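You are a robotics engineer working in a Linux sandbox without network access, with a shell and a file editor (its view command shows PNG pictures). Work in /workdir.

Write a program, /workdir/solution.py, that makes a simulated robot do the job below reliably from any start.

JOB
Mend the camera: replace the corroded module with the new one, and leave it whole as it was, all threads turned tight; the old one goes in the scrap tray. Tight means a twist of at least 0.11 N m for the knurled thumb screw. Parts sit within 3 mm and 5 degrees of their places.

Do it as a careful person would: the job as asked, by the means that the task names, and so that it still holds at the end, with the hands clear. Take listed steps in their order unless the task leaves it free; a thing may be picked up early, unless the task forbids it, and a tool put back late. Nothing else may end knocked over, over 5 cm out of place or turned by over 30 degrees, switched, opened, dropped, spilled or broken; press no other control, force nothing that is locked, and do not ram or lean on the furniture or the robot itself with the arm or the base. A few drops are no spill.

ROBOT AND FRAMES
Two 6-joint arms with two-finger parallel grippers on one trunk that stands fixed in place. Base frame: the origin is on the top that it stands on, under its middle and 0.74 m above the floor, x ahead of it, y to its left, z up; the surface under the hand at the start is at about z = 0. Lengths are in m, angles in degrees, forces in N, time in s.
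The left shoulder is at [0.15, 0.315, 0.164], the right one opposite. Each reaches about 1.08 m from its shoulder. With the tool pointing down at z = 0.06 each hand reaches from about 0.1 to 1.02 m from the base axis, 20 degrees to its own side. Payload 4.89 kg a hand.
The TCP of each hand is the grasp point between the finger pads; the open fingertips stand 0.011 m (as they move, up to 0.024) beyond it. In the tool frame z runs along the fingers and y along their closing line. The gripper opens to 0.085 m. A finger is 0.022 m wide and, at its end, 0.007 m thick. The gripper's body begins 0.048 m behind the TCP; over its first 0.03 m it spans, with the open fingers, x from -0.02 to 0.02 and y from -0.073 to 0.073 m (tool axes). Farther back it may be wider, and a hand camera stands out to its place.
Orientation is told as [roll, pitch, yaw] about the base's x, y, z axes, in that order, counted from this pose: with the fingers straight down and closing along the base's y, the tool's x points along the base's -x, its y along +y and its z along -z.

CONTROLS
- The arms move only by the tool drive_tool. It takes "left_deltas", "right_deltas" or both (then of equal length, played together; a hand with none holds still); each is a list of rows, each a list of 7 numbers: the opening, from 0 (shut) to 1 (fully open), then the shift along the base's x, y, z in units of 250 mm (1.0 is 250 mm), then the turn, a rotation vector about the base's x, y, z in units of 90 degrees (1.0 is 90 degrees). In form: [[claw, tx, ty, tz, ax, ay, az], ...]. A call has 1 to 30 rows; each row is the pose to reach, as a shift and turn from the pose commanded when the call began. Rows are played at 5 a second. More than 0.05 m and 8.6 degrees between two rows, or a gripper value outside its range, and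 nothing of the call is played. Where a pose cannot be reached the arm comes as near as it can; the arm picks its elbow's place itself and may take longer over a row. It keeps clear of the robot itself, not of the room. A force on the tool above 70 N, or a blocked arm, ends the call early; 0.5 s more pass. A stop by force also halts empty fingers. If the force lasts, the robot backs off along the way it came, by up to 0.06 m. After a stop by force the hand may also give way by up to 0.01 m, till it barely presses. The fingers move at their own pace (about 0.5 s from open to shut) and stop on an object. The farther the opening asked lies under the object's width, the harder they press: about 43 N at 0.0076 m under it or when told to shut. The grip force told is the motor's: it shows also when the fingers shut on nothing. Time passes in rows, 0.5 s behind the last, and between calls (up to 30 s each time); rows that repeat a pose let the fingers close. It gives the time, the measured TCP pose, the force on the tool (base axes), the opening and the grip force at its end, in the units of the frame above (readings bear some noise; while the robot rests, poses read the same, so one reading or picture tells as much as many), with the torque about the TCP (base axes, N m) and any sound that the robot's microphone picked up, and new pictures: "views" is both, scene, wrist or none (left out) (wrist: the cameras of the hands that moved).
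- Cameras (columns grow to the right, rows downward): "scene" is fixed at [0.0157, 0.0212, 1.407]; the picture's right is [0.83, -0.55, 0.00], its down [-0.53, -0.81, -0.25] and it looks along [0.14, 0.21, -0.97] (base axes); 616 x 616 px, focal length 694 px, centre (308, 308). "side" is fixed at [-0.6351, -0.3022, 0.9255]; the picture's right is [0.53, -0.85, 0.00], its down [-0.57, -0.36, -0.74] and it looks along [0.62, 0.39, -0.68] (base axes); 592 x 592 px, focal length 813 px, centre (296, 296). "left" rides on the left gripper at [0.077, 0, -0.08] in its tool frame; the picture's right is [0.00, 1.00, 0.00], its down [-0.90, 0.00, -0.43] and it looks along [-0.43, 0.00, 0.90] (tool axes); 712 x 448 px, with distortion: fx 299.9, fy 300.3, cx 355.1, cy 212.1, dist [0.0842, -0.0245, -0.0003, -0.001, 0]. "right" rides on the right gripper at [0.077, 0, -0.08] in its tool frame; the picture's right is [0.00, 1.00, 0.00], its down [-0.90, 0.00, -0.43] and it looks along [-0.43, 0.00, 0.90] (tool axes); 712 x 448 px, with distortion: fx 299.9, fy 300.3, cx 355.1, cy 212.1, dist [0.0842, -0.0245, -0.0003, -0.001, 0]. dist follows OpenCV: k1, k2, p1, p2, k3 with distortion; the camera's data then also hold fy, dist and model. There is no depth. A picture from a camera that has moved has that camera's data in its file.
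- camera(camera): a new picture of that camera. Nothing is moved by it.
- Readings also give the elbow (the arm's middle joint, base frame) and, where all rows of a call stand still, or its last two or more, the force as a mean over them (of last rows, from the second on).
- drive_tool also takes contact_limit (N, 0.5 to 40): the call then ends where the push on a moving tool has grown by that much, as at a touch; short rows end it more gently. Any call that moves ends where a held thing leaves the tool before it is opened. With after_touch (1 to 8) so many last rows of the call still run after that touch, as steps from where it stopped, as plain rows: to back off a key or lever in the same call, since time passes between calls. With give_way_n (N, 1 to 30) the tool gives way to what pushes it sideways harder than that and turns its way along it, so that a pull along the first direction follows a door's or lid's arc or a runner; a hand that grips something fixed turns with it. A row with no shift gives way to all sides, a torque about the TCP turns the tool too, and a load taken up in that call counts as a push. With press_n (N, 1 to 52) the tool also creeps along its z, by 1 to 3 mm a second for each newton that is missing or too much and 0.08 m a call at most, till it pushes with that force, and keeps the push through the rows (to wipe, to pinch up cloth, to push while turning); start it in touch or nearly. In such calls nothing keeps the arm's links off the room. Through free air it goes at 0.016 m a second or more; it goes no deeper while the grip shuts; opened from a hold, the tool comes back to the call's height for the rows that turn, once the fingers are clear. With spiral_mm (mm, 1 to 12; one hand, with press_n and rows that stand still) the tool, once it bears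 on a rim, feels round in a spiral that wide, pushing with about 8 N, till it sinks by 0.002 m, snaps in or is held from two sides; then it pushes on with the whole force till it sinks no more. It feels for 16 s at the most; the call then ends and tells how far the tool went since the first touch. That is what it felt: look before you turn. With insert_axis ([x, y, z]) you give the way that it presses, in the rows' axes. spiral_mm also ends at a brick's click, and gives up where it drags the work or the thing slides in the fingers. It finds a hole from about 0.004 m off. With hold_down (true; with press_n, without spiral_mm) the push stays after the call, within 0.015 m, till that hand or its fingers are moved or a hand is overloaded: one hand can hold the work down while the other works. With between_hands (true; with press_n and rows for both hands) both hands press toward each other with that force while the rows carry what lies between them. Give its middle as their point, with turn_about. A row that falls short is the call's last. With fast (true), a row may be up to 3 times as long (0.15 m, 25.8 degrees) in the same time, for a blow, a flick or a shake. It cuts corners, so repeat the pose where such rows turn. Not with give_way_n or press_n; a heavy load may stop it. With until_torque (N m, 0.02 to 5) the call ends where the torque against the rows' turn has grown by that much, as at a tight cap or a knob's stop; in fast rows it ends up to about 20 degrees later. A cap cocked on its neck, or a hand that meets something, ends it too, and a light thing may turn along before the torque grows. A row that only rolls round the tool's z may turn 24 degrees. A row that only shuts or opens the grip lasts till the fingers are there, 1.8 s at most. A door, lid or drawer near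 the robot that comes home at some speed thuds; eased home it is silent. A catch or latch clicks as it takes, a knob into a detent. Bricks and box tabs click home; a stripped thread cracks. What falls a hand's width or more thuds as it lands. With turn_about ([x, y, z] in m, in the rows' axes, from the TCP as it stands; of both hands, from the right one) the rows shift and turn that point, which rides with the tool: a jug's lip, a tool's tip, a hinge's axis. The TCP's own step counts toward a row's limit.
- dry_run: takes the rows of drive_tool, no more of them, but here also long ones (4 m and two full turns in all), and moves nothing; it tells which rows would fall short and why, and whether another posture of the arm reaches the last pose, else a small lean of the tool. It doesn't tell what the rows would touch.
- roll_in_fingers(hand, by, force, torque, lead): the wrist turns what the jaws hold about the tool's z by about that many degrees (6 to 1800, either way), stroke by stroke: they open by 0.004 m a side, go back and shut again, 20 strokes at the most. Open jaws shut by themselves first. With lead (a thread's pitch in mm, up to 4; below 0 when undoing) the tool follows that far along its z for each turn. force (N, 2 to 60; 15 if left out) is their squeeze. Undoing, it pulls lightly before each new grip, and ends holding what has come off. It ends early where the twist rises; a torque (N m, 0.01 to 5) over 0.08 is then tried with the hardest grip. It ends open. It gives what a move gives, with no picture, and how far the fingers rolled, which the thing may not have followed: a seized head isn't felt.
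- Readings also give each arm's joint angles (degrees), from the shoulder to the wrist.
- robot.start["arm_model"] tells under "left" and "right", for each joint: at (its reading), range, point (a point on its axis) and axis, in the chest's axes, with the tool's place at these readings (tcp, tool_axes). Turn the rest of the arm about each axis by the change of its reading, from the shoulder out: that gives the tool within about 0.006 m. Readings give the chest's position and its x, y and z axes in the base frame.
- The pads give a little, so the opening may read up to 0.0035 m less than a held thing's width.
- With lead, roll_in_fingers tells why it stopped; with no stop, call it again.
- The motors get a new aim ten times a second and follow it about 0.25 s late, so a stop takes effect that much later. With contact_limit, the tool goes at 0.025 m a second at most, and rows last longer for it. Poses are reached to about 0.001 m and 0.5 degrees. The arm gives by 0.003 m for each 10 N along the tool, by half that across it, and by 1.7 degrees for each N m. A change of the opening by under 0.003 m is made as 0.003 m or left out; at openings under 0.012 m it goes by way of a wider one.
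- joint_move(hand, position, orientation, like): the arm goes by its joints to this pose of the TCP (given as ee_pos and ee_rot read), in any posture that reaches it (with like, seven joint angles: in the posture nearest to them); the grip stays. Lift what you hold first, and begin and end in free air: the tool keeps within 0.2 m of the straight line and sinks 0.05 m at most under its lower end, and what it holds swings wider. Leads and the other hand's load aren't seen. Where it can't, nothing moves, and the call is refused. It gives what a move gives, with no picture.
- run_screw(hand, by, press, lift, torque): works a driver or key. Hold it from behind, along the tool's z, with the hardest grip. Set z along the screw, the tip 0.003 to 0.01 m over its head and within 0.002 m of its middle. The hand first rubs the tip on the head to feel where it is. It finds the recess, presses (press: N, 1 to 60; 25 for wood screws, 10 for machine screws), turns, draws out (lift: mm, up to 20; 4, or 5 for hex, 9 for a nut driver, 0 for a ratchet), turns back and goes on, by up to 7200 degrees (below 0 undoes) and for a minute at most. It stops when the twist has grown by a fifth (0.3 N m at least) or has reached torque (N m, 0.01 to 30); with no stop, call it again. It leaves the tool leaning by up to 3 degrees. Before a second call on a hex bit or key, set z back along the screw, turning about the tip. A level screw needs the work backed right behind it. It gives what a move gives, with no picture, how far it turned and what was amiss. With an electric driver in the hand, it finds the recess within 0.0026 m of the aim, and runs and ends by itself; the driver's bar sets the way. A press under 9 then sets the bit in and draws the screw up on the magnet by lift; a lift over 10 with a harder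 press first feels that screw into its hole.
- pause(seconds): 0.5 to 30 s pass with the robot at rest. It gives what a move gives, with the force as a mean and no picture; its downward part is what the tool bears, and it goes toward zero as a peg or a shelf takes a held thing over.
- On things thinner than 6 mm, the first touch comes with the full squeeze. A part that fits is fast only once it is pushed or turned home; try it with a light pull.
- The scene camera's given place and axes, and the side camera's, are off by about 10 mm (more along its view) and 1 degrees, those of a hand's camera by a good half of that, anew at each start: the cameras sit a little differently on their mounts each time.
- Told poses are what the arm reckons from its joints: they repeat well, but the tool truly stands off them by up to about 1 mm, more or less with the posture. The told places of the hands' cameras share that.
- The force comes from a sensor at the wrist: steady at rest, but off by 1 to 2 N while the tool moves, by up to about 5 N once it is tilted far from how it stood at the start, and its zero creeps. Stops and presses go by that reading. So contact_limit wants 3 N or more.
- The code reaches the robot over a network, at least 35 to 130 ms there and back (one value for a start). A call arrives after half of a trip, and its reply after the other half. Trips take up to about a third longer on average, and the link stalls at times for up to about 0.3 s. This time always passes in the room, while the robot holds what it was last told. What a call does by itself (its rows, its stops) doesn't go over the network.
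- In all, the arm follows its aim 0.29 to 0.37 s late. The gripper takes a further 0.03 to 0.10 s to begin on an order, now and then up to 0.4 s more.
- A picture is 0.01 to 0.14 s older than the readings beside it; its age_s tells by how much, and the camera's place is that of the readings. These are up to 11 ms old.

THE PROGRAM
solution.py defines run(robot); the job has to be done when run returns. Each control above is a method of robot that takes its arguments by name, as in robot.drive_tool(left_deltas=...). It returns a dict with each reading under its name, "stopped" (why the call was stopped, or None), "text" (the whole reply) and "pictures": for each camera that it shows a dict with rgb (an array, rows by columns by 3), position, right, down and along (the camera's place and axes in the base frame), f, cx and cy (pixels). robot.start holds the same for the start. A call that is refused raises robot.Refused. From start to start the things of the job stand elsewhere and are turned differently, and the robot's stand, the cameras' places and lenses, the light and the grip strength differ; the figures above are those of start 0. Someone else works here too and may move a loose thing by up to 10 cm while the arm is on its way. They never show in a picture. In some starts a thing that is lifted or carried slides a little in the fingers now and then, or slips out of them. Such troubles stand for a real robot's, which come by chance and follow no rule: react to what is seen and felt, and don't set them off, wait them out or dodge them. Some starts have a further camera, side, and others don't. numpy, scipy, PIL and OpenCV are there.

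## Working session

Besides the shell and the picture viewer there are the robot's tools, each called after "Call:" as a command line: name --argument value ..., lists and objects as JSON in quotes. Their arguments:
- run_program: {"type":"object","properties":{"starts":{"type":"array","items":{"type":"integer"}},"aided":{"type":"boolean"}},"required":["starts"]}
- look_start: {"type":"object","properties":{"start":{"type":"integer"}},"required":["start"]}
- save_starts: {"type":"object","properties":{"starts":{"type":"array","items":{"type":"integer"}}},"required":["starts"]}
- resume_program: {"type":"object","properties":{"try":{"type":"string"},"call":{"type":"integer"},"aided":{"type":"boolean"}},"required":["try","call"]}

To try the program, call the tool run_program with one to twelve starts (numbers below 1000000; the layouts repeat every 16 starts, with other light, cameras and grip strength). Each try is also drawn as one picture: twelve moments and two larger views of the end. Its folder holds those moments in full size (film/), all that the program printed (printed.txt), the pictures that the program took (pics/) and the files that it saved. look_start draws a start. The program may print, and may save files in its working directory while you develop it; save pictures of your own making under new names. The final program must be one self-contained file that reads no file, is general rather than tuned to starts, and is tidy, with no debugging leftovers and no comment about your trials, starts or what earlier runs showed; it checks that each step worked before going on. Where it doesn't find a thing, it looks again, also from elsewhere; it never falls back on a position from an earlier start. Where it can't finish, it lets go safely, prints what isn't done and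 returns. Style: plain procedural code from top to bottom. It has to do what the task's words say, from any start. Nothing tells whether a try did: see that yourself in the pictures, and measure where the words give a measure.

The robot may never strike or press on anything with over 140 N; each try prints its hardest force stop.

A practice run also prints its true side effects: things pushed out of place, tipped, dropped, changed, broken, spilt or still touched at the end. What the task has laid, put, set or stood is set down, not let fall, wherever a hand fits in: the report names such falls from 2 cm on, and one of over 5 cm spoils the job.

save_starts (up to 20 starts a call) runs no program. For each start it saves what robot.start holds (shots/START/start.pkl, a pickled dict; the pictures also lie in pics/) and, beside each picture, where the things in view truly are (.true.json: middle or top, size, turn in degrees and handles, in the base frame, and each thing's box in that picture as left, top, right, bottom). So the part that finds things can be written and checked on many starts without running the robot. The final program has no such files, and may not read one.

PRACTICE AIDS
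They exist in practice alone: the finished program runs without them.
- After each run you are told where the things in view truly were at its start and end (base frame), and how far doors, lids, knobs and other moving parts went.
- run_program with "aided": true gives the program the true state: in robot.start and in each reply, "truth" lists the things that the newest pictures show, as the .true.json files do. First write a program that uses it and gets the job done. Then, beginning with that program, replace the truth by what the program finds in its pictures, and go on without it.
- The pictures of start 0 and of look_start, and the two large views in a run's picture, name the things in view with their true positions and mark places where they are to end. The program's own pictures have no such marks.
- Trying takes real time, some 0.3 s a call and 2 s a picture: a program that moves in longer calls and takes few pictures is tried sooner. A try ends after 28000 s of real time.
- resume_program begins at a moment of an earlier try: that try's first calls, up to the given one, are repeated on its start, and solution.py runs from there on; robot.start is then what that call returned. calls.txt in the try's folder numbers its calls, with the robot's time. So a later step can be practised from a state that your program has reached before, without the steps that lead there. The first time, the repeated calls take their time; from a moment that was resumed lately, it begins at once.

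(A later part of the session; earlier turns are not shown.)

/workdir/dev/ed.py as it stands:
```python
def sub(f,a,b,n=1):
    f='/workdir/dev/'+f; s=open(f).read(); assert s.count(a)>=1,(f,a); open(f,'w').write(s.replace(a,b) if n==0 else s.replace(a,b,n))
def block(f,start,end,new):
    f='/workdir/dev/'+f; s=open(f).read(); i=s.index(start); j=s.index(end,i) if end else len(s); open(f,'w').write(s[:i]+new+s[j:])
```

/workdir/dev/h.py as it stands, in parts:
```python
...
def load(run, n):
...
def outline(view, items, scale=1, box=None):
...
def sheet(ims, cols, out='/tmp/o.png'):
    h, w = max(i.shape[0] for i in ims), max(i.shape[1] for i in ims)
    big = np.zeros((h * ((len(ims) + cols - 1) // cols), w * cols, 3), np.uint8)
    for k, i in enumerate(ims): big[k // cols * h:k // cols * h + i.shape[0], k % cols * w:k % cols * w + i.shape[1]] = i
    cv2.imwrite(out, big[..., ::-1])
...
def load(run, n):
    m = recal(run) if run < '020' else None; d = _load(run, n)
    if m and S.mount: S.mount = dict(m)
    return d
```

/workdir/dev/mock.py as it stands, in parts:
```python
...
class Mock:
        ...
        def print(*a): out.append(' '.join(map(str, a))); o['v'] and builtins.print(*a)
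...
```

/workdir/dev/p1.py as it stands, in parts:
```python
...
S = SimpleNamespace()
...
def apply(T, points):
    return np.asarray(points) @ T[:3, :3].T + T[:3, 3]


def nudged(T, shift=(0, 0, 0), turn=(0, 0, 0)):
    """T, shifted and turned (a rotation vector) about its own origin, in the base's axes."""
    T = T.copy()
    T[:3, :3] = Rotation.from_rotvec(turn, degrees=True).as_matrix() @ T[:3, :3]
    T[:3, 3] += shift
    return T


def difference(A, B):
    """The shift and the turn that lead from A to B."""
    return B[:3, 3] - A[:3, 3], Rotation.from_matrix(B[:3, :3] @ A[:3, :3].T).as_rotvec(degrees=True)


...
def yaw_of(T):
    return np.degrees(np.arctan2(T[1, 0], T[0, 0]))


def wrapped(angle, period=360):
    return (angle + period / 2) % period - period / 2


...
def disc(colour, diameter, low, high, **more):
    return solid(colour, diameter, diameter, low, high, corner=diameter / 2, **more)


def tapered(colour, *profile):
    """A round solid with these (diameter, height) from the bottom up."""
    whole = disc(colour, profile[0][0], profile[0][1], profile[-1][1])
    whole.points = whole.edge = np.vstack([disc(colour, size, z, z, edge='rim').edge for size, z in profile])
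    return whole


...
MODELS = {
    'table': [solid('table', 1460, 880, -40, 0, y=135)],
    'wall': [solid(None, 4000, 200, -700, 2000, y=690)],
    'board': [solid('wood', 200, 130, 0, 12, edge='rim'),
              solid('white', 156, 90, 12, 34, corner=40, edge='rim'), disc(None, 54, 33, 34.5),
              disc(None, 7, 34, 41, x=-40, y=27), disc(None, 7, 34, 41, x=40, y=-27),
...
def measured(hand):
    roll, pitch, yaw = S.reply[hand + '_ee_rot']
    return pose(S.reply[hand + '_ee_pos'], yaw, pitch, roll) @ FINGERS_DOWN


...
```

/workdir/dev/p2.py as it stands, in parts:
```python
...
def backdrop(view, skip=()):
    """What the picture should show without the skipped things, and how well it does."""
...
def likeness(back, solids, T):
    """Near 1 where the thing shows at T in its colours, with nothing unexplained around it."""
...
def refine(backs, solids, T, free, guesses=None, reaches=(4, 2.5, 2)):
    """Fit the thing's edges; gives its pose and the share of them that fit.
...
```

```bash
cd /workdir; cat > /tmp/e.py <<'E'
exec(open('/workdir/dev/ed.py').read())
block('p1.py', "    'shroud': [disc(", "    'old module':", """    'shroud': [tapered('dark', (50, 0), (50, 22), (45.5, 36)), disc('dark', 40.5, 36, 36.1, edge='rim')],
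    'ring': [disc('green', 38, 0, 9.6, edge='outline'), disc(None, 33, 9.6, 9.7), disc(None, 14.8, 9.7, 9.8, edge='rim')],
""")
E
python3 /tmp/e.py; cat > dev/held.py <<'E'
exec(open('/workdir/dev/h.py').read())
NAMES = {'cover': ('dome cover', 0.0275), 'shroud': ('lens shroud', 0.018), 'ring': ('infrared lamp ring', 0.005), 'old module': ('corroded module', 0), 'new module': ('new module', 0)}
which = [a for a in sys.argv[1:] if a in NAMES]; ims = []
for run in [a for a in sys.argv[1:] if '_start' in a]:
    for f in sorted(glob.glob('/workdir/runs/%s/v*.pkl' % run)):
        if pickle.load(open(f, 'rb'))['S']['held']:
            d = load(run, int(f[-7:-4])); h = S.held
            if which and h.name not in which: continue
            tool = measured(S.hand); T = tool @ h.in_tool; n, z = NAMES[h.name]
            t = [t for t in d['truth'] if t['name'] == n]
            if not t: continue
            t = t[0]; back = backdrop(d['view']); back.known = ~back.hidden; v = back.view; told = v.told; v.told = inv(tool) @ told
            free = (0, 1, 2, 4) + (5,) * (h.name == 'cover'); M = MODELS[h.name]
            out = []
            for F in [h.in_tool] + [nudged(h.in_tool, (0, 0, dz), (0, a, 0)) for dz, a in ((0, 10), (0, -10), (-0.006, 0), (0.006, 0))]:
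                F, share = refine([back], M, F, free, reaches=(12, 6, 3, 2)); out.append((share, F))
            share, F = max(out, key=lambda o: o[0])
            like = likeness(back, M, F); v.told = told; sh, tu = difference(h.in_tool, F); F = tool @ F
            e = lambda T: np.round(tool[:3, :3].T @ (t['centre'] - apply(T, (0, 0, z))) * 1000, 1)
            print(run[9:], f[-7:-4], h.name[:6], 'true-exp', e(T), '%.1f' % wrapped(t['yaw'] - yaw_of(T), 90), 'tilt', t.get('tilt'), '| fit-exp', np.round(sh * 1000, 1), np.round(tu[1:], 1), 'true-fit', e(F), 'share %.2f (%.2f) like %.2f' % (share, out[0][0], like))
            ims.append(outline(v, [(M[:1] + M[6:] if h.name == 'cover' else M, F, (255, 0, 0))], 1, (56, 0, 656, 400) if h.name == 'cover' else (206, 140, 506, 440)))
sheet(ims[-6:] if 'cover' in which else ims[:16], 2 if 'cover' in which else 4)
E
python3 dev/held.py 019_start{0,5,9,14} | sed 's/  */ /g'
```

```text
0 010 cover true-exp [-0.5 0.4 0.1] -0.2 tilt 0 | fit-exp [-0.4 -0.2 -0.9] [1.1 0.2] true-fit [0.4 0.6 1. ] share 0.89 (0.89) like 0.95
0 012 shroud true-exp [0.5 0.6 0.4] -0.2 tilt 0 | fit-exp [-1.3 0.4 -0.7] [-0.1 0. ] true-fit [1.8 0.2 1.1] share 0.99 (0.98) like 0.85
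0 014 ring true-exp [0.5 0.4 0. ] -0.2 tilt 0 | fit-exp [-0.4 0.4 -1.7] [-0.4 0. ] true-fit [ 0.8 -0.1 1.7] share 0.87 (0.85) like 0.89
0 017 old mo true-exp [ 0.3 0.4 -0.1] -0.4 tilt 1 | fit-exp [-1.4 -0. 0.7] [0.9 0. ] true-fit [ 1.7 0.4 -0.8] share 0.73 (0.68) like 0.78
0 021 new mo true-exp [-0.3 0. -0.2] -0.3 tilt 1 | fit-exp [ 3. 0.3 -6. ] [-2.2 0. ] true-fit [-3.3 -0.3 5.8] share 0.78 (0.75) like 0.66
0 025 new mo true-exp [ 0.7 -0.3 -0.3] -0.2 tilt 0 | fit-exp [ 3.9 -0.7 -4.6] [-7.9 -0. ] true-fit [-3.2 0.5 4.3] share 0.67 (0.67) like 0.69
0 029 ring true-exp [ 1.1 0.9 -0.2] -0.3 tilt 0 | fit-exp [ 1.1 -0. -1.8] [-0.5 -0. ] true-fit [-0.1 0.9 1.6] share 0.95 (0.95) like 0.98
0 099 shroud true-exp [-0. -0.5 -0.1] -10.0 tilt 0 | fit-exp [ 0.3 0.4 -1.1] [-0.2 0. ] true-fit [-0.4 -0.9 1. ] share 0.75 (0.72) like 0.75
0 103 cover true-exp [-0.9 -0. 0.2] 0.5 tilt 1 | fit-exp [-0. -1.2 0.2] [ 0.6 -2. ] true-fit [-0.5 1.2 0. ] share 0.86 (0.85) like 0.92
5 010 cover true-exp [-0.3 -0.2 0.5] 0.1 tilt 0 | fit-exp [ 0.4 0.6 -0.7] [-0.3 -0.1] true-fit [-0.8 -0.8 1.2] share 1.00 (1.00) like 0.95
5 012 shroud true-exp [-0.3 0.4 0.3] 0.2 tilt 0 | fit-exp [ 0. 0.7 -0.8] [-0.4 -0. ] true-fit [-0.5 -0.3 1.1] share 0.93 (0.93) like 0.81
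5 014 ring true-exp [ 0.1 0.4 -0.4] 0.1 tilt 0 | fit-exp [ 0.8 0.2 -2.2] [-1. -0.] true-fit [-0.8 0.1 1.8] share 0.89 (0.89) like 0.95
5 017 old mo true-exp [0.1 0.6 0. ] 0.2 tilt 0 | fit-exp [-1.1 0.4 1.2] [1.6 0. ] true-fit [ 1.2 0.2 -1.2] share 0.75 (0.75) like 0.95
5 021 new mo true-exp [2.5 0.1 2.6] 0.3 tilt 0 | fit-exp [ 0. -0.6 -2.8] [-8.5 -0. ] true-fit [2.5 0.8 5.4] share 0.72 (0.71) like 0.54
5 026 new mo true-exp [ 1.7 -0.5 0.4] 0.1 tilt 0 | fit-exp [ 2.7 -0.8 -3.4] [-7.4 0. ] true-fit [-1. 0.3 3.9] share 0.88 (0.88) like 0.94
5 030 ring true-exp [ 0.1 0.7 -0.4] 0.1 tilt 0 | fit-exp [ 0.5 -0. -1.5] [-1. 0.] true-fit [-0.5 0.7 1.1] share 0.98 (0.98) like 0.87
5 034 shroud true-exp [-0.3 0.1 -0.2] -0.1 tilt 0 | fit-exp [ 0.2 0.1 -0.7] [-0.4 -0. ] true-fit [-0.6 0.1 0.5] share 0.92 (0.92) like 0.68
5 038 cover true-exp [ 1.1 -0. -7.9] -0.8 tilt 6 | fit-exp [-1.2 0.5 -9.3] [-5.6 -0.2] true-fit [-0.4 -0.4 1.3] share 0.95 (0.94) like 0.94
9 018 cover true-exp [-0.2 0. 0.5] 0.0 tilt 0 | fit-exp [ 0.2 1. -0.8] [-0.4 0.1] true-fit [-0.6 -1. 1.3] share 0.94 (0.93) like 0.94
9 020 shroud true-exp [0.3 0.2 0.1] 0.3 tilt 0 | fit-exp [-0.2 -0.8 0.1] [-0.2 -0. ] true-fit [ 0.4 1. -0. ] share 0.87 (0.87) like 0.91
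9 022 ring true-exp [ 0.1 0.3 -0.7] 0.2 tilt 0 | fit-exp [-1.1 1.1 -1.5] [-1.2 -0. ] true-fit [ 1.1 -0.8 0.8] share 1.00 (0.99) like 0.94
9 025 old mo true-exp [-0.1 0.1 -0.1] 0.1 tilt 0 | fit-exp [-2. 0.9 1.7] [ 1.8 -0. ] true-fit [ 1.9 -0.8 -1.8] share 0.71 (0.70) like 0.93
9 029 new mo true-exp [-2.8 0.2 2.5] -0.2 tilt 0 | fit-exp [-5.7 -1.2 2.7] [-3.4 -0. ] true-fit [ 2.8 1.4 -0.2] share 0.83 (0.76) like 0.53
9 033 new mo true-exp [-0.7 0.2 -0.2] 0.0 tilt 1 | fit-exp [ 2.6 0.6 -2.2] [12.6 -0. ] true-fit [-3.3 -0.4 2.1] share 0.66 (0.62) like 0.72
9 037 ring true-exp [ 1.2 -0. -0.3] -0.1 tilt 0 | fit-exp [ 1.6 1.1 -0.8] [-1.1 -0. ] true-fit [-0.5 -1.2 0.5] share 0.92 (0.92) like 0.79
9 041 shroud true-exp [-1.2 -0.3 -0.4] -0.1 tilt 0 | fit-exp [-0.7 0.9 -0.2] [-0.2 -0. ] true-fit [-0.6 -1.2 -0.2] share 0.93 (0.93) like 0.68
9 045 cover true-exp [-2.5 -0.3 -0.6] -0.0 tilt 0 | fit-exp [-1.4 0.6 -1.1] [-0. 0.6] true-fit [-1.1 -0.9 0.5] share 0.90 (0.90) like 0.96
9 048 cover true-exp [-1. 0. -0.3] -0.1 tilt 0 | fit-exp [-0.6 0.9 -0.9] [-0.4 0.2] true-fit [-0.6 -0.9 0.6] share 0.95 (0.94) like 0.97
14 010 cover true-exp [-0.4 0.1 0.2] 0.1 tilt 0 | fit-exp [-0.2 -0.7 -0.7] [-0.4 0. ] true-fit [-0.3 0.8 0.9] share 0.99 (0.98) like 0.99
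14 012 shroud true-exp [-0.4 -0.2 0.1] 0.2 tilt 0 | fit-exp [-0.8 -0.9 -0. ] [-0.3 0. ] true-fit [0.4 0.7 0.1] share 0.86 (0.86) like 0.90
14 014 ring true-exp [-0.3 0.5 -0.1] -0.1 tilt 0 | fit-exp [ 0.3 -0.8 -1.7] [-0.8 -0. ] true-fit [-0.7 1.3 1.6] share 0.96 (0.94) like 0.98
14 017 old mo true-exp [-0.2 0.2 0.3] -0.2 tilt 0 | fit-exp [-0.2 1.3 -0.4] [0.8 0. ] true-fit [-0. -1.2 0.7] share 0.63 (0.62) like 0.91
14 021 new mo true-exp [-0.4 0.1 -3. ] -4.7 tilt 1 | fit-exp [-11.3 0.7 5.1] [-10.4 0. ] true-fit [10.9 -0.5 -8. ] share 1.00 (0.00) like 0.62
14 029 new mo true-exp [-0.7 -0.1 14.5] -0.2 tilt 35 | fit-exp [ 4. -0.6 2. ] [-9.6 0. ] true-fit [-4.6 0.5 12.5] share 0.47 (0.36) like 0.71
14 032 new mo true-exp [-0.5 0.2 -0.2] -0.0 tilt 1 | fit-exp [ 1.8 -0.7 -4.2] [-6.9 0. ] true-fit [-2.3 0.8 4. ] share 0.91 (0.91) like 0.94
14 036 ring true-exp [ 1. 0.7 -0.4] -0.1 tilt 0 | fit-exp [ 0.7 -0.1 -1.9] [-0.8 0. ] true-fit [0.2 0.9 1.5] share 0.94 (0.93) like 0.93
14 040 shroud true-exp [ 1.3 -0.2 -0.4] -0.3 tilt 0 | fit-exp [ 1.1 1.1 -0.6] [-0.3 -0. ] true-fit [ 0. -1.3 0.2] share 0.85 (0.85) like 0.67
14 044 cover true-exp [ 4.9 0.5 -6.5] -0.3 tilt 8 | fit-exp [-0.3 1.1 -7.5] [-8.4 0.1] true-fit [ 1.1 -0.5 0.7] share 0.95 (0.93) like 0.92
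```

```bash
cd /workdir; ls; ls dev; wc -l dev/*.py; cat dev/mk.sh; cat dev/p3.py | sed -n 1,420p
```

```text
__pycache__
dev
pics
runs
shots
solution.py
start0
_resume.py
ba.py
bench.py
dry_lim.pkl
e1.py
e10.py
e2.py
e3.py
e4.py
e5.py
e6.py
e7.py
e8.py
e9.py
ed.py
h.py
harness.py
held.py
k1.py
k2.py
k3.py
kin.py
l1.py
l2.py
l3.py
l4.py
lib0.py
log.sh
m1.npy
m1z.npy
mk.sh
mock.py
mocks.sh
mont.py
p1.py
p2.py
p3.py
res.py
shape.py
t1.py
t2.py
t3.py
t4.py
v1.py
vis.py
x1.py
     1 dev/_resume.py
    36 dev/ba.py
    23 dev/bench.py
    35 dev/e1.py
    53 dev/e10.py
    26 dev/e2.py
    21 dev/e3.py
    39 dev/e4.py
    42 dev/e5.py
    15 dev/e6.py
    27 dev/e7.py
    32 dev/e8.py
    32 dev/e9.py
     4 dev/ed.py
    61 dev/h.py
    66 dev/harness.py
    22 dev/held.py
    39 dev/k1.py
    13 dev/k2.py
    51 dev/k3.py
    60 dev/kin.py
     7 dev/l1.py
    12 dev/l2.py
    17 dev/l3.py
     8 dev/l4.py
    77 dev/lib0.py
   148 dev/mock.py
    16 dev/mont.py
   354 dev/p1.py
   282 dev/p2.py
   801 dev/p3.py
     8 dev/res.py
    35 dev/shape.py
    24 dev/t1.py
    39 dev/t2.py
    32 dev/t3.py
    25 dev/t4.py
    14 dev/v1.py
    47 dev/vis.py
    34 dev/x1.py
  2678 total
#!/bin/bash
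cd /workdir/dev; cat p1.py p2.py p3.py "$@" > ../solution.py; python3 -m py_compile ../solution.py && wc -l ../solution.py


# ---------------------------------------------------------------- moving

STILL = (0, 0, 0)


def play(steps, **options):
    """Drive the working hand by steps (opening, shift, turn). True if it went all the way."""
    hand = S.hand
    rows = [[float(x) for x in (width / OPEN, *np.divide(shift, 0.25), *np.divide(turn, 90))]
            for width, shift, turn in steps]
    S.reply = S.robot.drive_tool(**{hand + '_deltas': rows}, **options)
    whole = not S.reply['stopped'] and 'out of reach' not in S.reply['text']
    S.caution = min(S.caution + 0.004 * ('would meet' in S.reply['text']), 0.008)
    S.width[hand] = steps[-1][0]
    S.aim[hand] = nudged(S.aim[hand], *steps[-1][1:]) if whole and 'press_n' not in options else measured(hand)
    if S.held and opening() < S.held.width - 0.006:
        name, S.held = S.held.name, None
        S.last_seen[name] = measured(hand)
        raise Trouble('the %s slipped out of the fingers' % name)
    return whole


def opening():
    return S.reply[S.hand + '_gripper_width']


def force():
    return np.array(S.reply[S.hand + '_force'])


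def set_fingers(width):
    play([(width, STILL, STILL)] * 3)


def follow(poses, width=None, **options):
    """Drive through these poses, one to a row."""
    width = S.width[S.hand] if width is None else width
    poses = list(poses) + [poses[-1]]
    while poses:
        steps = []
        while poses and len(steps) < 30 and (not steps or norm(steps[-1][2]) < 110):
            steps.append((width, *difference(S.aim[S.hand], poses.pop(0))))
        if not play(steps, **options):
            return False
    return True


def straight(T, step=0.02, **options):
    start = S.aim[S.hand]
    shift, turn = difference(start, T)
    count = int(max(norm(shift) / step, norm(turn) / 6)) + 1
    return follow([nudged(start, shift * k / count, turn * k / count) for k in range(1, count + 1)], **options)


def shift_by(shift, step=0.02, **options):
    return straight(nudged(S.aim[S.hand], shift), step, **options)


def resync():
    """Take out half of what the hand, hanging free, stands off from its aim."""
    shift, turn = difference(S.aim[S.hand], measured(S.hand))
    S.aim[S.hand] = nudged(S.aim[S.hand], shift / 2, turn / 2)


def go(T, width=None):
    """Bring the working hand to T by a clear way."""
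    hand = S.hand
    width = S.width[hand] if width is None else width
    end = inverse(hand, T)
    if end is None:
        raise Trouble('a pose is out of the reach of the %s arm' % hand)
    resync()
    load = carried(S.held.name, S.held.in_tool) if S.held else ()
    stops = route(hand, joints_now(hand), end, S.held.width if S.held else max(width, opening()), load)
    for start, stop in zip(stops, stops[1:]):
        way, poses = [forward(hand, joints)[0] for joints in between(hand, start, stop)], [S.aim[hand]]
        for this, ahead in zip(way, way[1:] + [None]):
            if ahead is None or not close(poses[-1], ahead, 0.036, 7):
                poses.append(this)
        if not follow(poses[1:], width):
            raise Trouble('the %s arm was held up on its way' % hand)
        resync()


def take_over(hand):
    """Make this the working hand; the other one gets out of its way."""
    if hand != S.hand:
        go(forward(S.hand, S.parked[S.hand])[0])
        S.hand = hand
    if hand not in S.mount:
        survey_board()
    move_board(S.boards[hand])


def plan_parking(hand):
    """A pose high up in which this arm leaves the board to the other one."""
    column = balls_along(S.things['board'][:3, 3], S.things['board'][:3, 3] + 0.6 * UP, 0.05)
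    places = [pose(S.base[hand] + apply(pose(yaw=a), (0.35, 0, 0.3)), a) @ FINGERS_DOWN for a in range(0, 360, 20)]
    options = []
    for cost, T in [(0, measured(hand))] + [(3 - 2 * norm(T[:3, 3] - S.base[other(hand)]), T) for T in places]:
        joints = inverse(hand, T)
        if joints is not None:
            room = [apart(balls, column) for balls in arm_balls(hand, joints, OPEN)[2:]]
            options.append((cost - 20 * (min(min(room), 0.2) + min(room[-1], 0.2)), [(T, OPEN, ())], joints))
    joints = choose(options, hands=[hand])[1]
    return joints_now(hand) if joints is None else joints


# ---------------------------------------------------------------- looking

LYING = [pose((0, 0, 0.015), pitch=90), pose((0, 0, 0.015), pitch=90) @ pose(yaw=90)]
RESTS = {'old module': LYING + [pose((0, 0, 0.021))], 'new module': LYING + [pose((0, 0, 0.021))]}
SYMMETRY = {'cover': 180, 'tray': 180, 'shroud': 30, 'ring': 30, 'old module': 180, 'new module': 180}
ROUND = ('shroud', 'ring')
SURE = 0.55


def photo(camera=None):
    camera = camera or S.hand
    return view_of(S.robot.camera(camera=camera)['pictures'][camera], camera)


def look_at(point, distance, yaw=None):
    """A picture of this point by the working hand, from about that yaw if one is given; None if it can't."""
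    sight = [balls_along((0.077, 0, -0.08), (0.012, 0, distance - 0.05), 0.008)]
    options = []
    for turn in range(0, 360, 15):
        for pitch, roll in ((0, 0), (20, 0), (-20, 0), (0, 20), (0, -20), (40, 0), (-40, 0)):
            T = backed(pose(point, turn, pitch, roll) @ FINGERS_DOWN, distance)
            cost = (abs(pitch) + abs(roll)) / 40 + (0 if yaw is None else abs(wrapped(turn - yaw)) / 25)
            options.append((cost, [(T, OPEN, sight)], T))
    _, T = choose(options, skip=('cover', 'shroud', 'tray'), hands=[S.hand], most=30)
    if T is None:
        return None
    go(T, OPEN)
    return photo()


def move_board(T):
    """Put the board at T, with all that belongs to it."""
    for name in [name for name in SEATS if seated(name)]:
        S.things[name] = T @ inv(S.things['board']) @ S.things[name]
    for name in ('table', 'wall', 'fittings', 'unseen', 'board'):
        if name in S.things:
            S.things[name] = T


def assembly():
    """The names and the solids of the board and of the parts that sit on it."""
    names = ['board'] + [name for name in SEATS if seated(name)]
    return names, [s for name in names for s in placed(MODELS[name], inv(S.things['board']) @ S.things[name])]


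def survey_board():
    """Measure the board and how the working hand's camera sits, from high up and then from nearby."""
    views = []
    for distance, yaws in ((0.34, (0, 120, 240)), (0.15, (270, 180, 90, 0))):
        for k, yaw in enumerate(yaws):
            point = apply(S.things['board'], (SCREWS[k % 2], 0, 0.02))
            views.append(look_at(point, distance, yaw_of(S.things['board']) + yaw))
        views = [view for view in views if view is not None]
        names, solids = assembly()
        backs, guesses = [], []
        for view in views:
            back = backdrop(view, names)
            _, T = climb([back], solids, S.things['board'], UPRIGHT, 0.004 if S.hand in S.mount else 0.016, 6)
            if likeness(back, solids, T) > SURE:
                backs.append(back)
                guesses.append(T)
        T, share = refine(backs, solids, S.things['board'], FLAT, guesses) if len(backs) > 1 else (None, 0)
        if share < 0.4:
            S.mount.pop(S.hand, None)
            raise Trouble('the camera on its board could not be made out')
        move_board(T)
        if 'unseen' in S.things:
            survey_table(views)
    S.boards[S.hand] = S.things['board']
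    for view in views:
        update_map(backdrop(view))


def facing(views, T):
    """T or T turned end for end, whichever suits the fittings beside the board."""
    backs = [backdrop(view, ('fittings',)) for view in views]
    return max((T, T @ pose(yaw=180)), key=lambda T: sum(gain(back, MODELS['fittings'], T) for back in backs))


def survey_table(views):
    """Find the leaflet, the tray and the new module, as far as these pictures show them."""
    move_board(facing(views, S.things['board']))
    backs, solids = [backdrop(view, ('leaflet',)) for view in views], MODELS['leaflet']
    turns = yaw_of(S.things['board']) + np.array([-25, 0, 25])
    found = [climb(backs, solids, T, FLAT, 0.02, 4) for back in backs for _, T in detect(back, solids, [np.eye(4)], turns, 1)]
    if found:
        T = max(found, key=lambda result: result[0])[1]
        if max(likeness(back, solids, T) for back in backs) > 0.4:
            S.things['leaflet'] = T
            del S.things['unseen']
    for name in ('tray', 'new module'):
        found = [entry for view in views for entry in sightings(name, backdrop(view, (name,)))]
        if found:
            S.things[name] = max(found, key=lambda entry: entry[0])[1]


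def board_guesses():
    """Where the board may be: by the pictures of the start, then by looking round with each hand."""
    solids = MODELS['board'] + placed(MODELS['cover'], pose((0, 0, SEATS['cover'])))
    for attempt in range(9):
        S.things = {'stand': np.eye(4)}
        if attempt == 0:
            views = S.first_views
        else:
            S.hand = list(SIDES)[attempt % 2]
            heading = -SIDES[S.hand] * 40 * (attempt // 2)
            go(pose(S.base[S.hand] + apply(pose(yaw=heading), (0.35, 0, 0.28)), heading) @ FINGERS_DOWN, OPEN)
            views = [photo(), photo('scene')]
        found = [entry for view in views for entry in detect(backdrop(view), solids, [np.eye(4)], range(0, 180, 30))]
        if found and max(entry[0] for entry in found) > SURE:
            yield facing(views, max(found, key=lambda entry: entry[0])[1])


def find_bench():
    for hand in SIDES:
        S.hand = hand
        shift_by(max(0.44 - S.aim[hand][2, 3], 0) * UP, 0.035)
        S.parked[hand] = joints_now(hand)
    for T in board_guesses():
        S.things.update({name: T for name in ('table', 'wall', 'board', 'fittings', 'unseen')})
        S.things.update({name: seat(name) for name in SEATS if name != 'new module'})
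        S.hands = sorted(SIDES, key=lambda hand: norm(S.base[hand] - T[:3, 3]))
        S.hand, S.map_centre, S.map = S.hands[0], T[:3, 3], np.zeros(MAP_SIDE ** 2, int)
        try:
            survey_board()
        except Trouble as trouble:
            print('Looking again:', trouble)
            continue
        near, far = S.hands
        S.parked[near] = joints_now(near)
        S.parked[far] = plan_parking(far)
        S.parked[near] = plan_parking(near)
        if np.abs(S.parked[far] - joints_now(far)).max() > 3:
            S.hand = far
            take_over(near)
        return
    raise Trouble('the camera was not found')


def fitted(name, back, T, step, free=FLAT):
    """The likeness and the pose of a thing that is roughly at T."""
    free = [axis for axis in free if axis != 5 or name not in ROUND]
    _, T = climb([back], MODELS[name], T, [axis for axis in free if axis not in (3, 4)], step)
    T, _ = refine([back], MODELS[name], T, free)
    return likeness(back, MODELS[name], T), T


def sightings(name, back):
    """Where this picture shows the thing resting on the table, as (likeness, pose)."""
    turns = [0] if name in ROUND else range(0, 360 if name in RESTS else 180, 20)
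    room = surroundings(S.hand, (name, 'table', 'unseen'))
    found = [fitted(name, back, T, 0.002) for like, T in
             detect(back, MODELS[name], RESTS.get(name, [np.eye(4)]), turns) if like > SURE - 0.15]
    return [(like, T) for like, T in found
            if like > SURE and distances(room, np.array([[*T[:2, 3], 0.006, 0]])).min() > -0.003]


def sight(name, view):
    """Note where this picture shows the thing: where it is expected, or else anywhere. True if it does."""
    back = backdrop(view, (name,))
    before = S.things.get(name, S.last_seen.get(name))
    found = [fitted(name, back, before, 0.003)] if name in S.things else []
    if not found or found[0][0] < SURE + 0.1:
        found += sightings(name, back)
    like, T = max(found, key=lambda entry: entry[0], default=(0, None))
    if like < SURE:
        return False
    if name in S.yaws:
        T = nudged(T, turn=UP * (S.yaws[name] + wrapped(yaw_of(T) - S.yaws[name], SYMMETRY[name]) - yaw_of(T)))
    S.things[name] = T
    update_map(backdrop(view))
    return True


def lose(name):
    if name in S.things:
        S.last_seen[name] = S.things.pop(name)


def search(name):
    """Look for a thing: where it was last, where the scene camera suggests, then all over the table."""
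    lose(name)
    take_over(S.hands[0])
    last = S.last_seen.get(name, S.things['board'])[:3, 3] * (1, 1, 0)
    grid = [apply(S.things['board'], (x, y, 0)) for x in np.arange(-0.48, 0.5, 0.16) for y in np.arange(-0.21, 0.4, 0.16)]
    hints = [T[:3, 3] for _, T in sightings(name, backdrop(photo('scene')))]
    for point in [last] * (name in S.last_seen) + hints + sorted(grid, key=lambda point: norm(point - last)):
        view = look_at(point, 0.24)
        if view is not None and sight(name, view):
            return
    raise Trouble('the %s was not found' % name)


def look_again(name):
    """Make sure of where a thing is, by a look from nearby."""
    for attempt in range(4):
        if name not in S.things:
            search(name)
        before = S.things[name]
        view = look_at(before[:3, 3], 0.17, None if attempt == 0 else S.random.uniform(0, 360))
        if view is None or (sight(name, view) and close(before, S.things[name], 0.03, 181)):
            return
        if S.things[name] is before:
            lose(name)
    raise Trouble('the %s could not be made out' % name)


# ---------------------------------------------------------------- the thumb screws

HEAD, HEAD_HEIGHT, PITCH, THREAD = 0.016, 0.0695, 0.0007, 6.3 * 360
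LOOSE, FIRM = HEAD + 0.011, HEAD - 0.009
TIGHT = 0.17


def swing_round(point):
    """A hand that can turn a screw at this point, and the widest run of poses for it, anticlockwise."""
    for least in (11, 5):
        for hand in S.hands:
            room, runs, before = surroundings(hand, ('cover',)), [[]], None
            for yaw in range(0, 720, 12):
                T = pose(point, yaw) @ FINGERS_DOWN
                if crowding(room, hand, T, LOOSE) == np.inf:
                    runs.append([])
                    continue
                wrist = inverse(hand, T)[5]
                if runs[-1] and abs(wrist - before) > 20:
                    runs.append([])
                runs[-1].append(T)
                before = wrist
            run = max(runs, key=len)
            if len(run) >= least:
                spare = max(len(run) - 25, 0)
                return hand, run[spare // 2:][:25]
    raise Trouble('a thumb screw is out of reach')


def reach_screw(x):
    """Put the open fingers round this screw's head. Gives the poses between which the hand may turn."""
    point = apply(S.things['board'], (x, 0, HEAD_HEIGHT + PITCH * min(S.undone[x], THREAD) / 360))
    take_over(swing_round(point)[0])
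    point[:2] = apply(S.things['board'], (x, 0, 0))[:2]
    hand, run = swing_round(point)
    _, entry = choose([(0, [(backed(T, 0.055), LOOSE, ())], k) for k, T in enumerate(run)], hands=[hand])
    if entry is None or hand != S.hand:
        raise Trouble('a thumb screw is out of reach')
    go(backed(run[entry], 0.055), LOOSE)
    if not (straight(backed(run[entry], 0.025)) and straight(run[entry], 0.004, contact_limit=8)):
        raise Trouble('the fingers do not fit round a thumb screw')
    return SimpleNamespace(x=x, first=run[0], span=12 * (len(run) - 1), at=12 * entry)


def roll(screw, to, width, rise=0, **options):
    """Turn the hand about the screw to this angle within its run. True if it got there."""
    start, by = S.aim[S.hand], to - screw.at
    shift = screw.first[:3, 3] - start[:3, 3]
    shift[2] = HEAD_HEIGHT + PITCH * np.clip(S.undone[screw.x] + by * (width == FIRM), 0, THREAD) / 360 + rise - start[2, 3]
    count = int(abs(by) / 23.5) + 1
    steps = [(width, STILL, STILL)] * 2 + [(width, shift * k / count, UP * by * k / count) for k in range(1, count + 1)]
    whole = play(steps, **options)
    now = to if whole else screw.at + by / 2 + wrapped(yaw_of(S.aim[S.hand]) - yaw_of(start) - by / 2)
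    if width == FIRM:
        if abs(opening() - HEAD) > 0.003:
            raise Trouble('the fingers missed a thumb screw')
        S.undone[screw.x] += now - screw.at
    screw.at = now
    return whole


def leave_screw():
    set_fingers(LOOSE)
    shift_by(0.055 * UP)


def feel_screw(screw):
    """Pinch the head from two sides, which tells more exactly than pictures where the board is."""
    for at in (screw.at, 0 if screw.at > screw.span / 2 else screw.span):
        at = screw.at + np.clip(at - screw.at, -90, 90)
        if not (roll(screw, at, LOOSE) and roll(screw, at, FIRM)):
            raise Trouble('the hand is held up at a thumb screw')
        tool = measured(S.hand)
        screw.first = nudged(screw.first, tool[:3, 1] * (tool[:3, 1] @ (tool - screw.first)[:3, 3]) * (1, 1, 0))
    S.felt[S.hand, screw.x] = screw.first[:3, 3] * (1, 1, 0)
    first, second = (S.felt.get((S.hand, x)) for x in SCREWS)
    board = S.things['board']
    if first is not None and second is not None:
        board = pose(yaw=np.degrees(np.arctan2(*(second - first)[1::-1])))
    S.boards[S.hand] = nudged(board, S.felt[S.hand, screw.x] - apply(board, (screw.x, 0, 0)))
    move_board(S.boards[S.hand])


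def undo_screw(x):
    """Turn a thumb screw off its thread, and leave it hanging in the cover."""
    screw = reach_screw(x)
    if not S.undone[x]:
        feel_screw(screw)
    for extra in range(0, 1801, 360):
        while S.undone[x] < THREAD + extra:
            if not (roll(screw, 0, LOOSE) and roll(screw, screw.span, FIRM)):
                raise Trouble('a thumb screw does not turn')
        low = S.aim[S.hand]
        free = shift_by(0.004 * UP, 0.001, contact_limit=6) and abs(opening() - HEAD) < 0.003
        straight(low)
        if free:
            S.undone[x] = THREAD
            return leave_screw()
    raise Trouble('a thumb screw does not come off')


def twist():
    return S.reply[S.hand + '_torque'][2]
```

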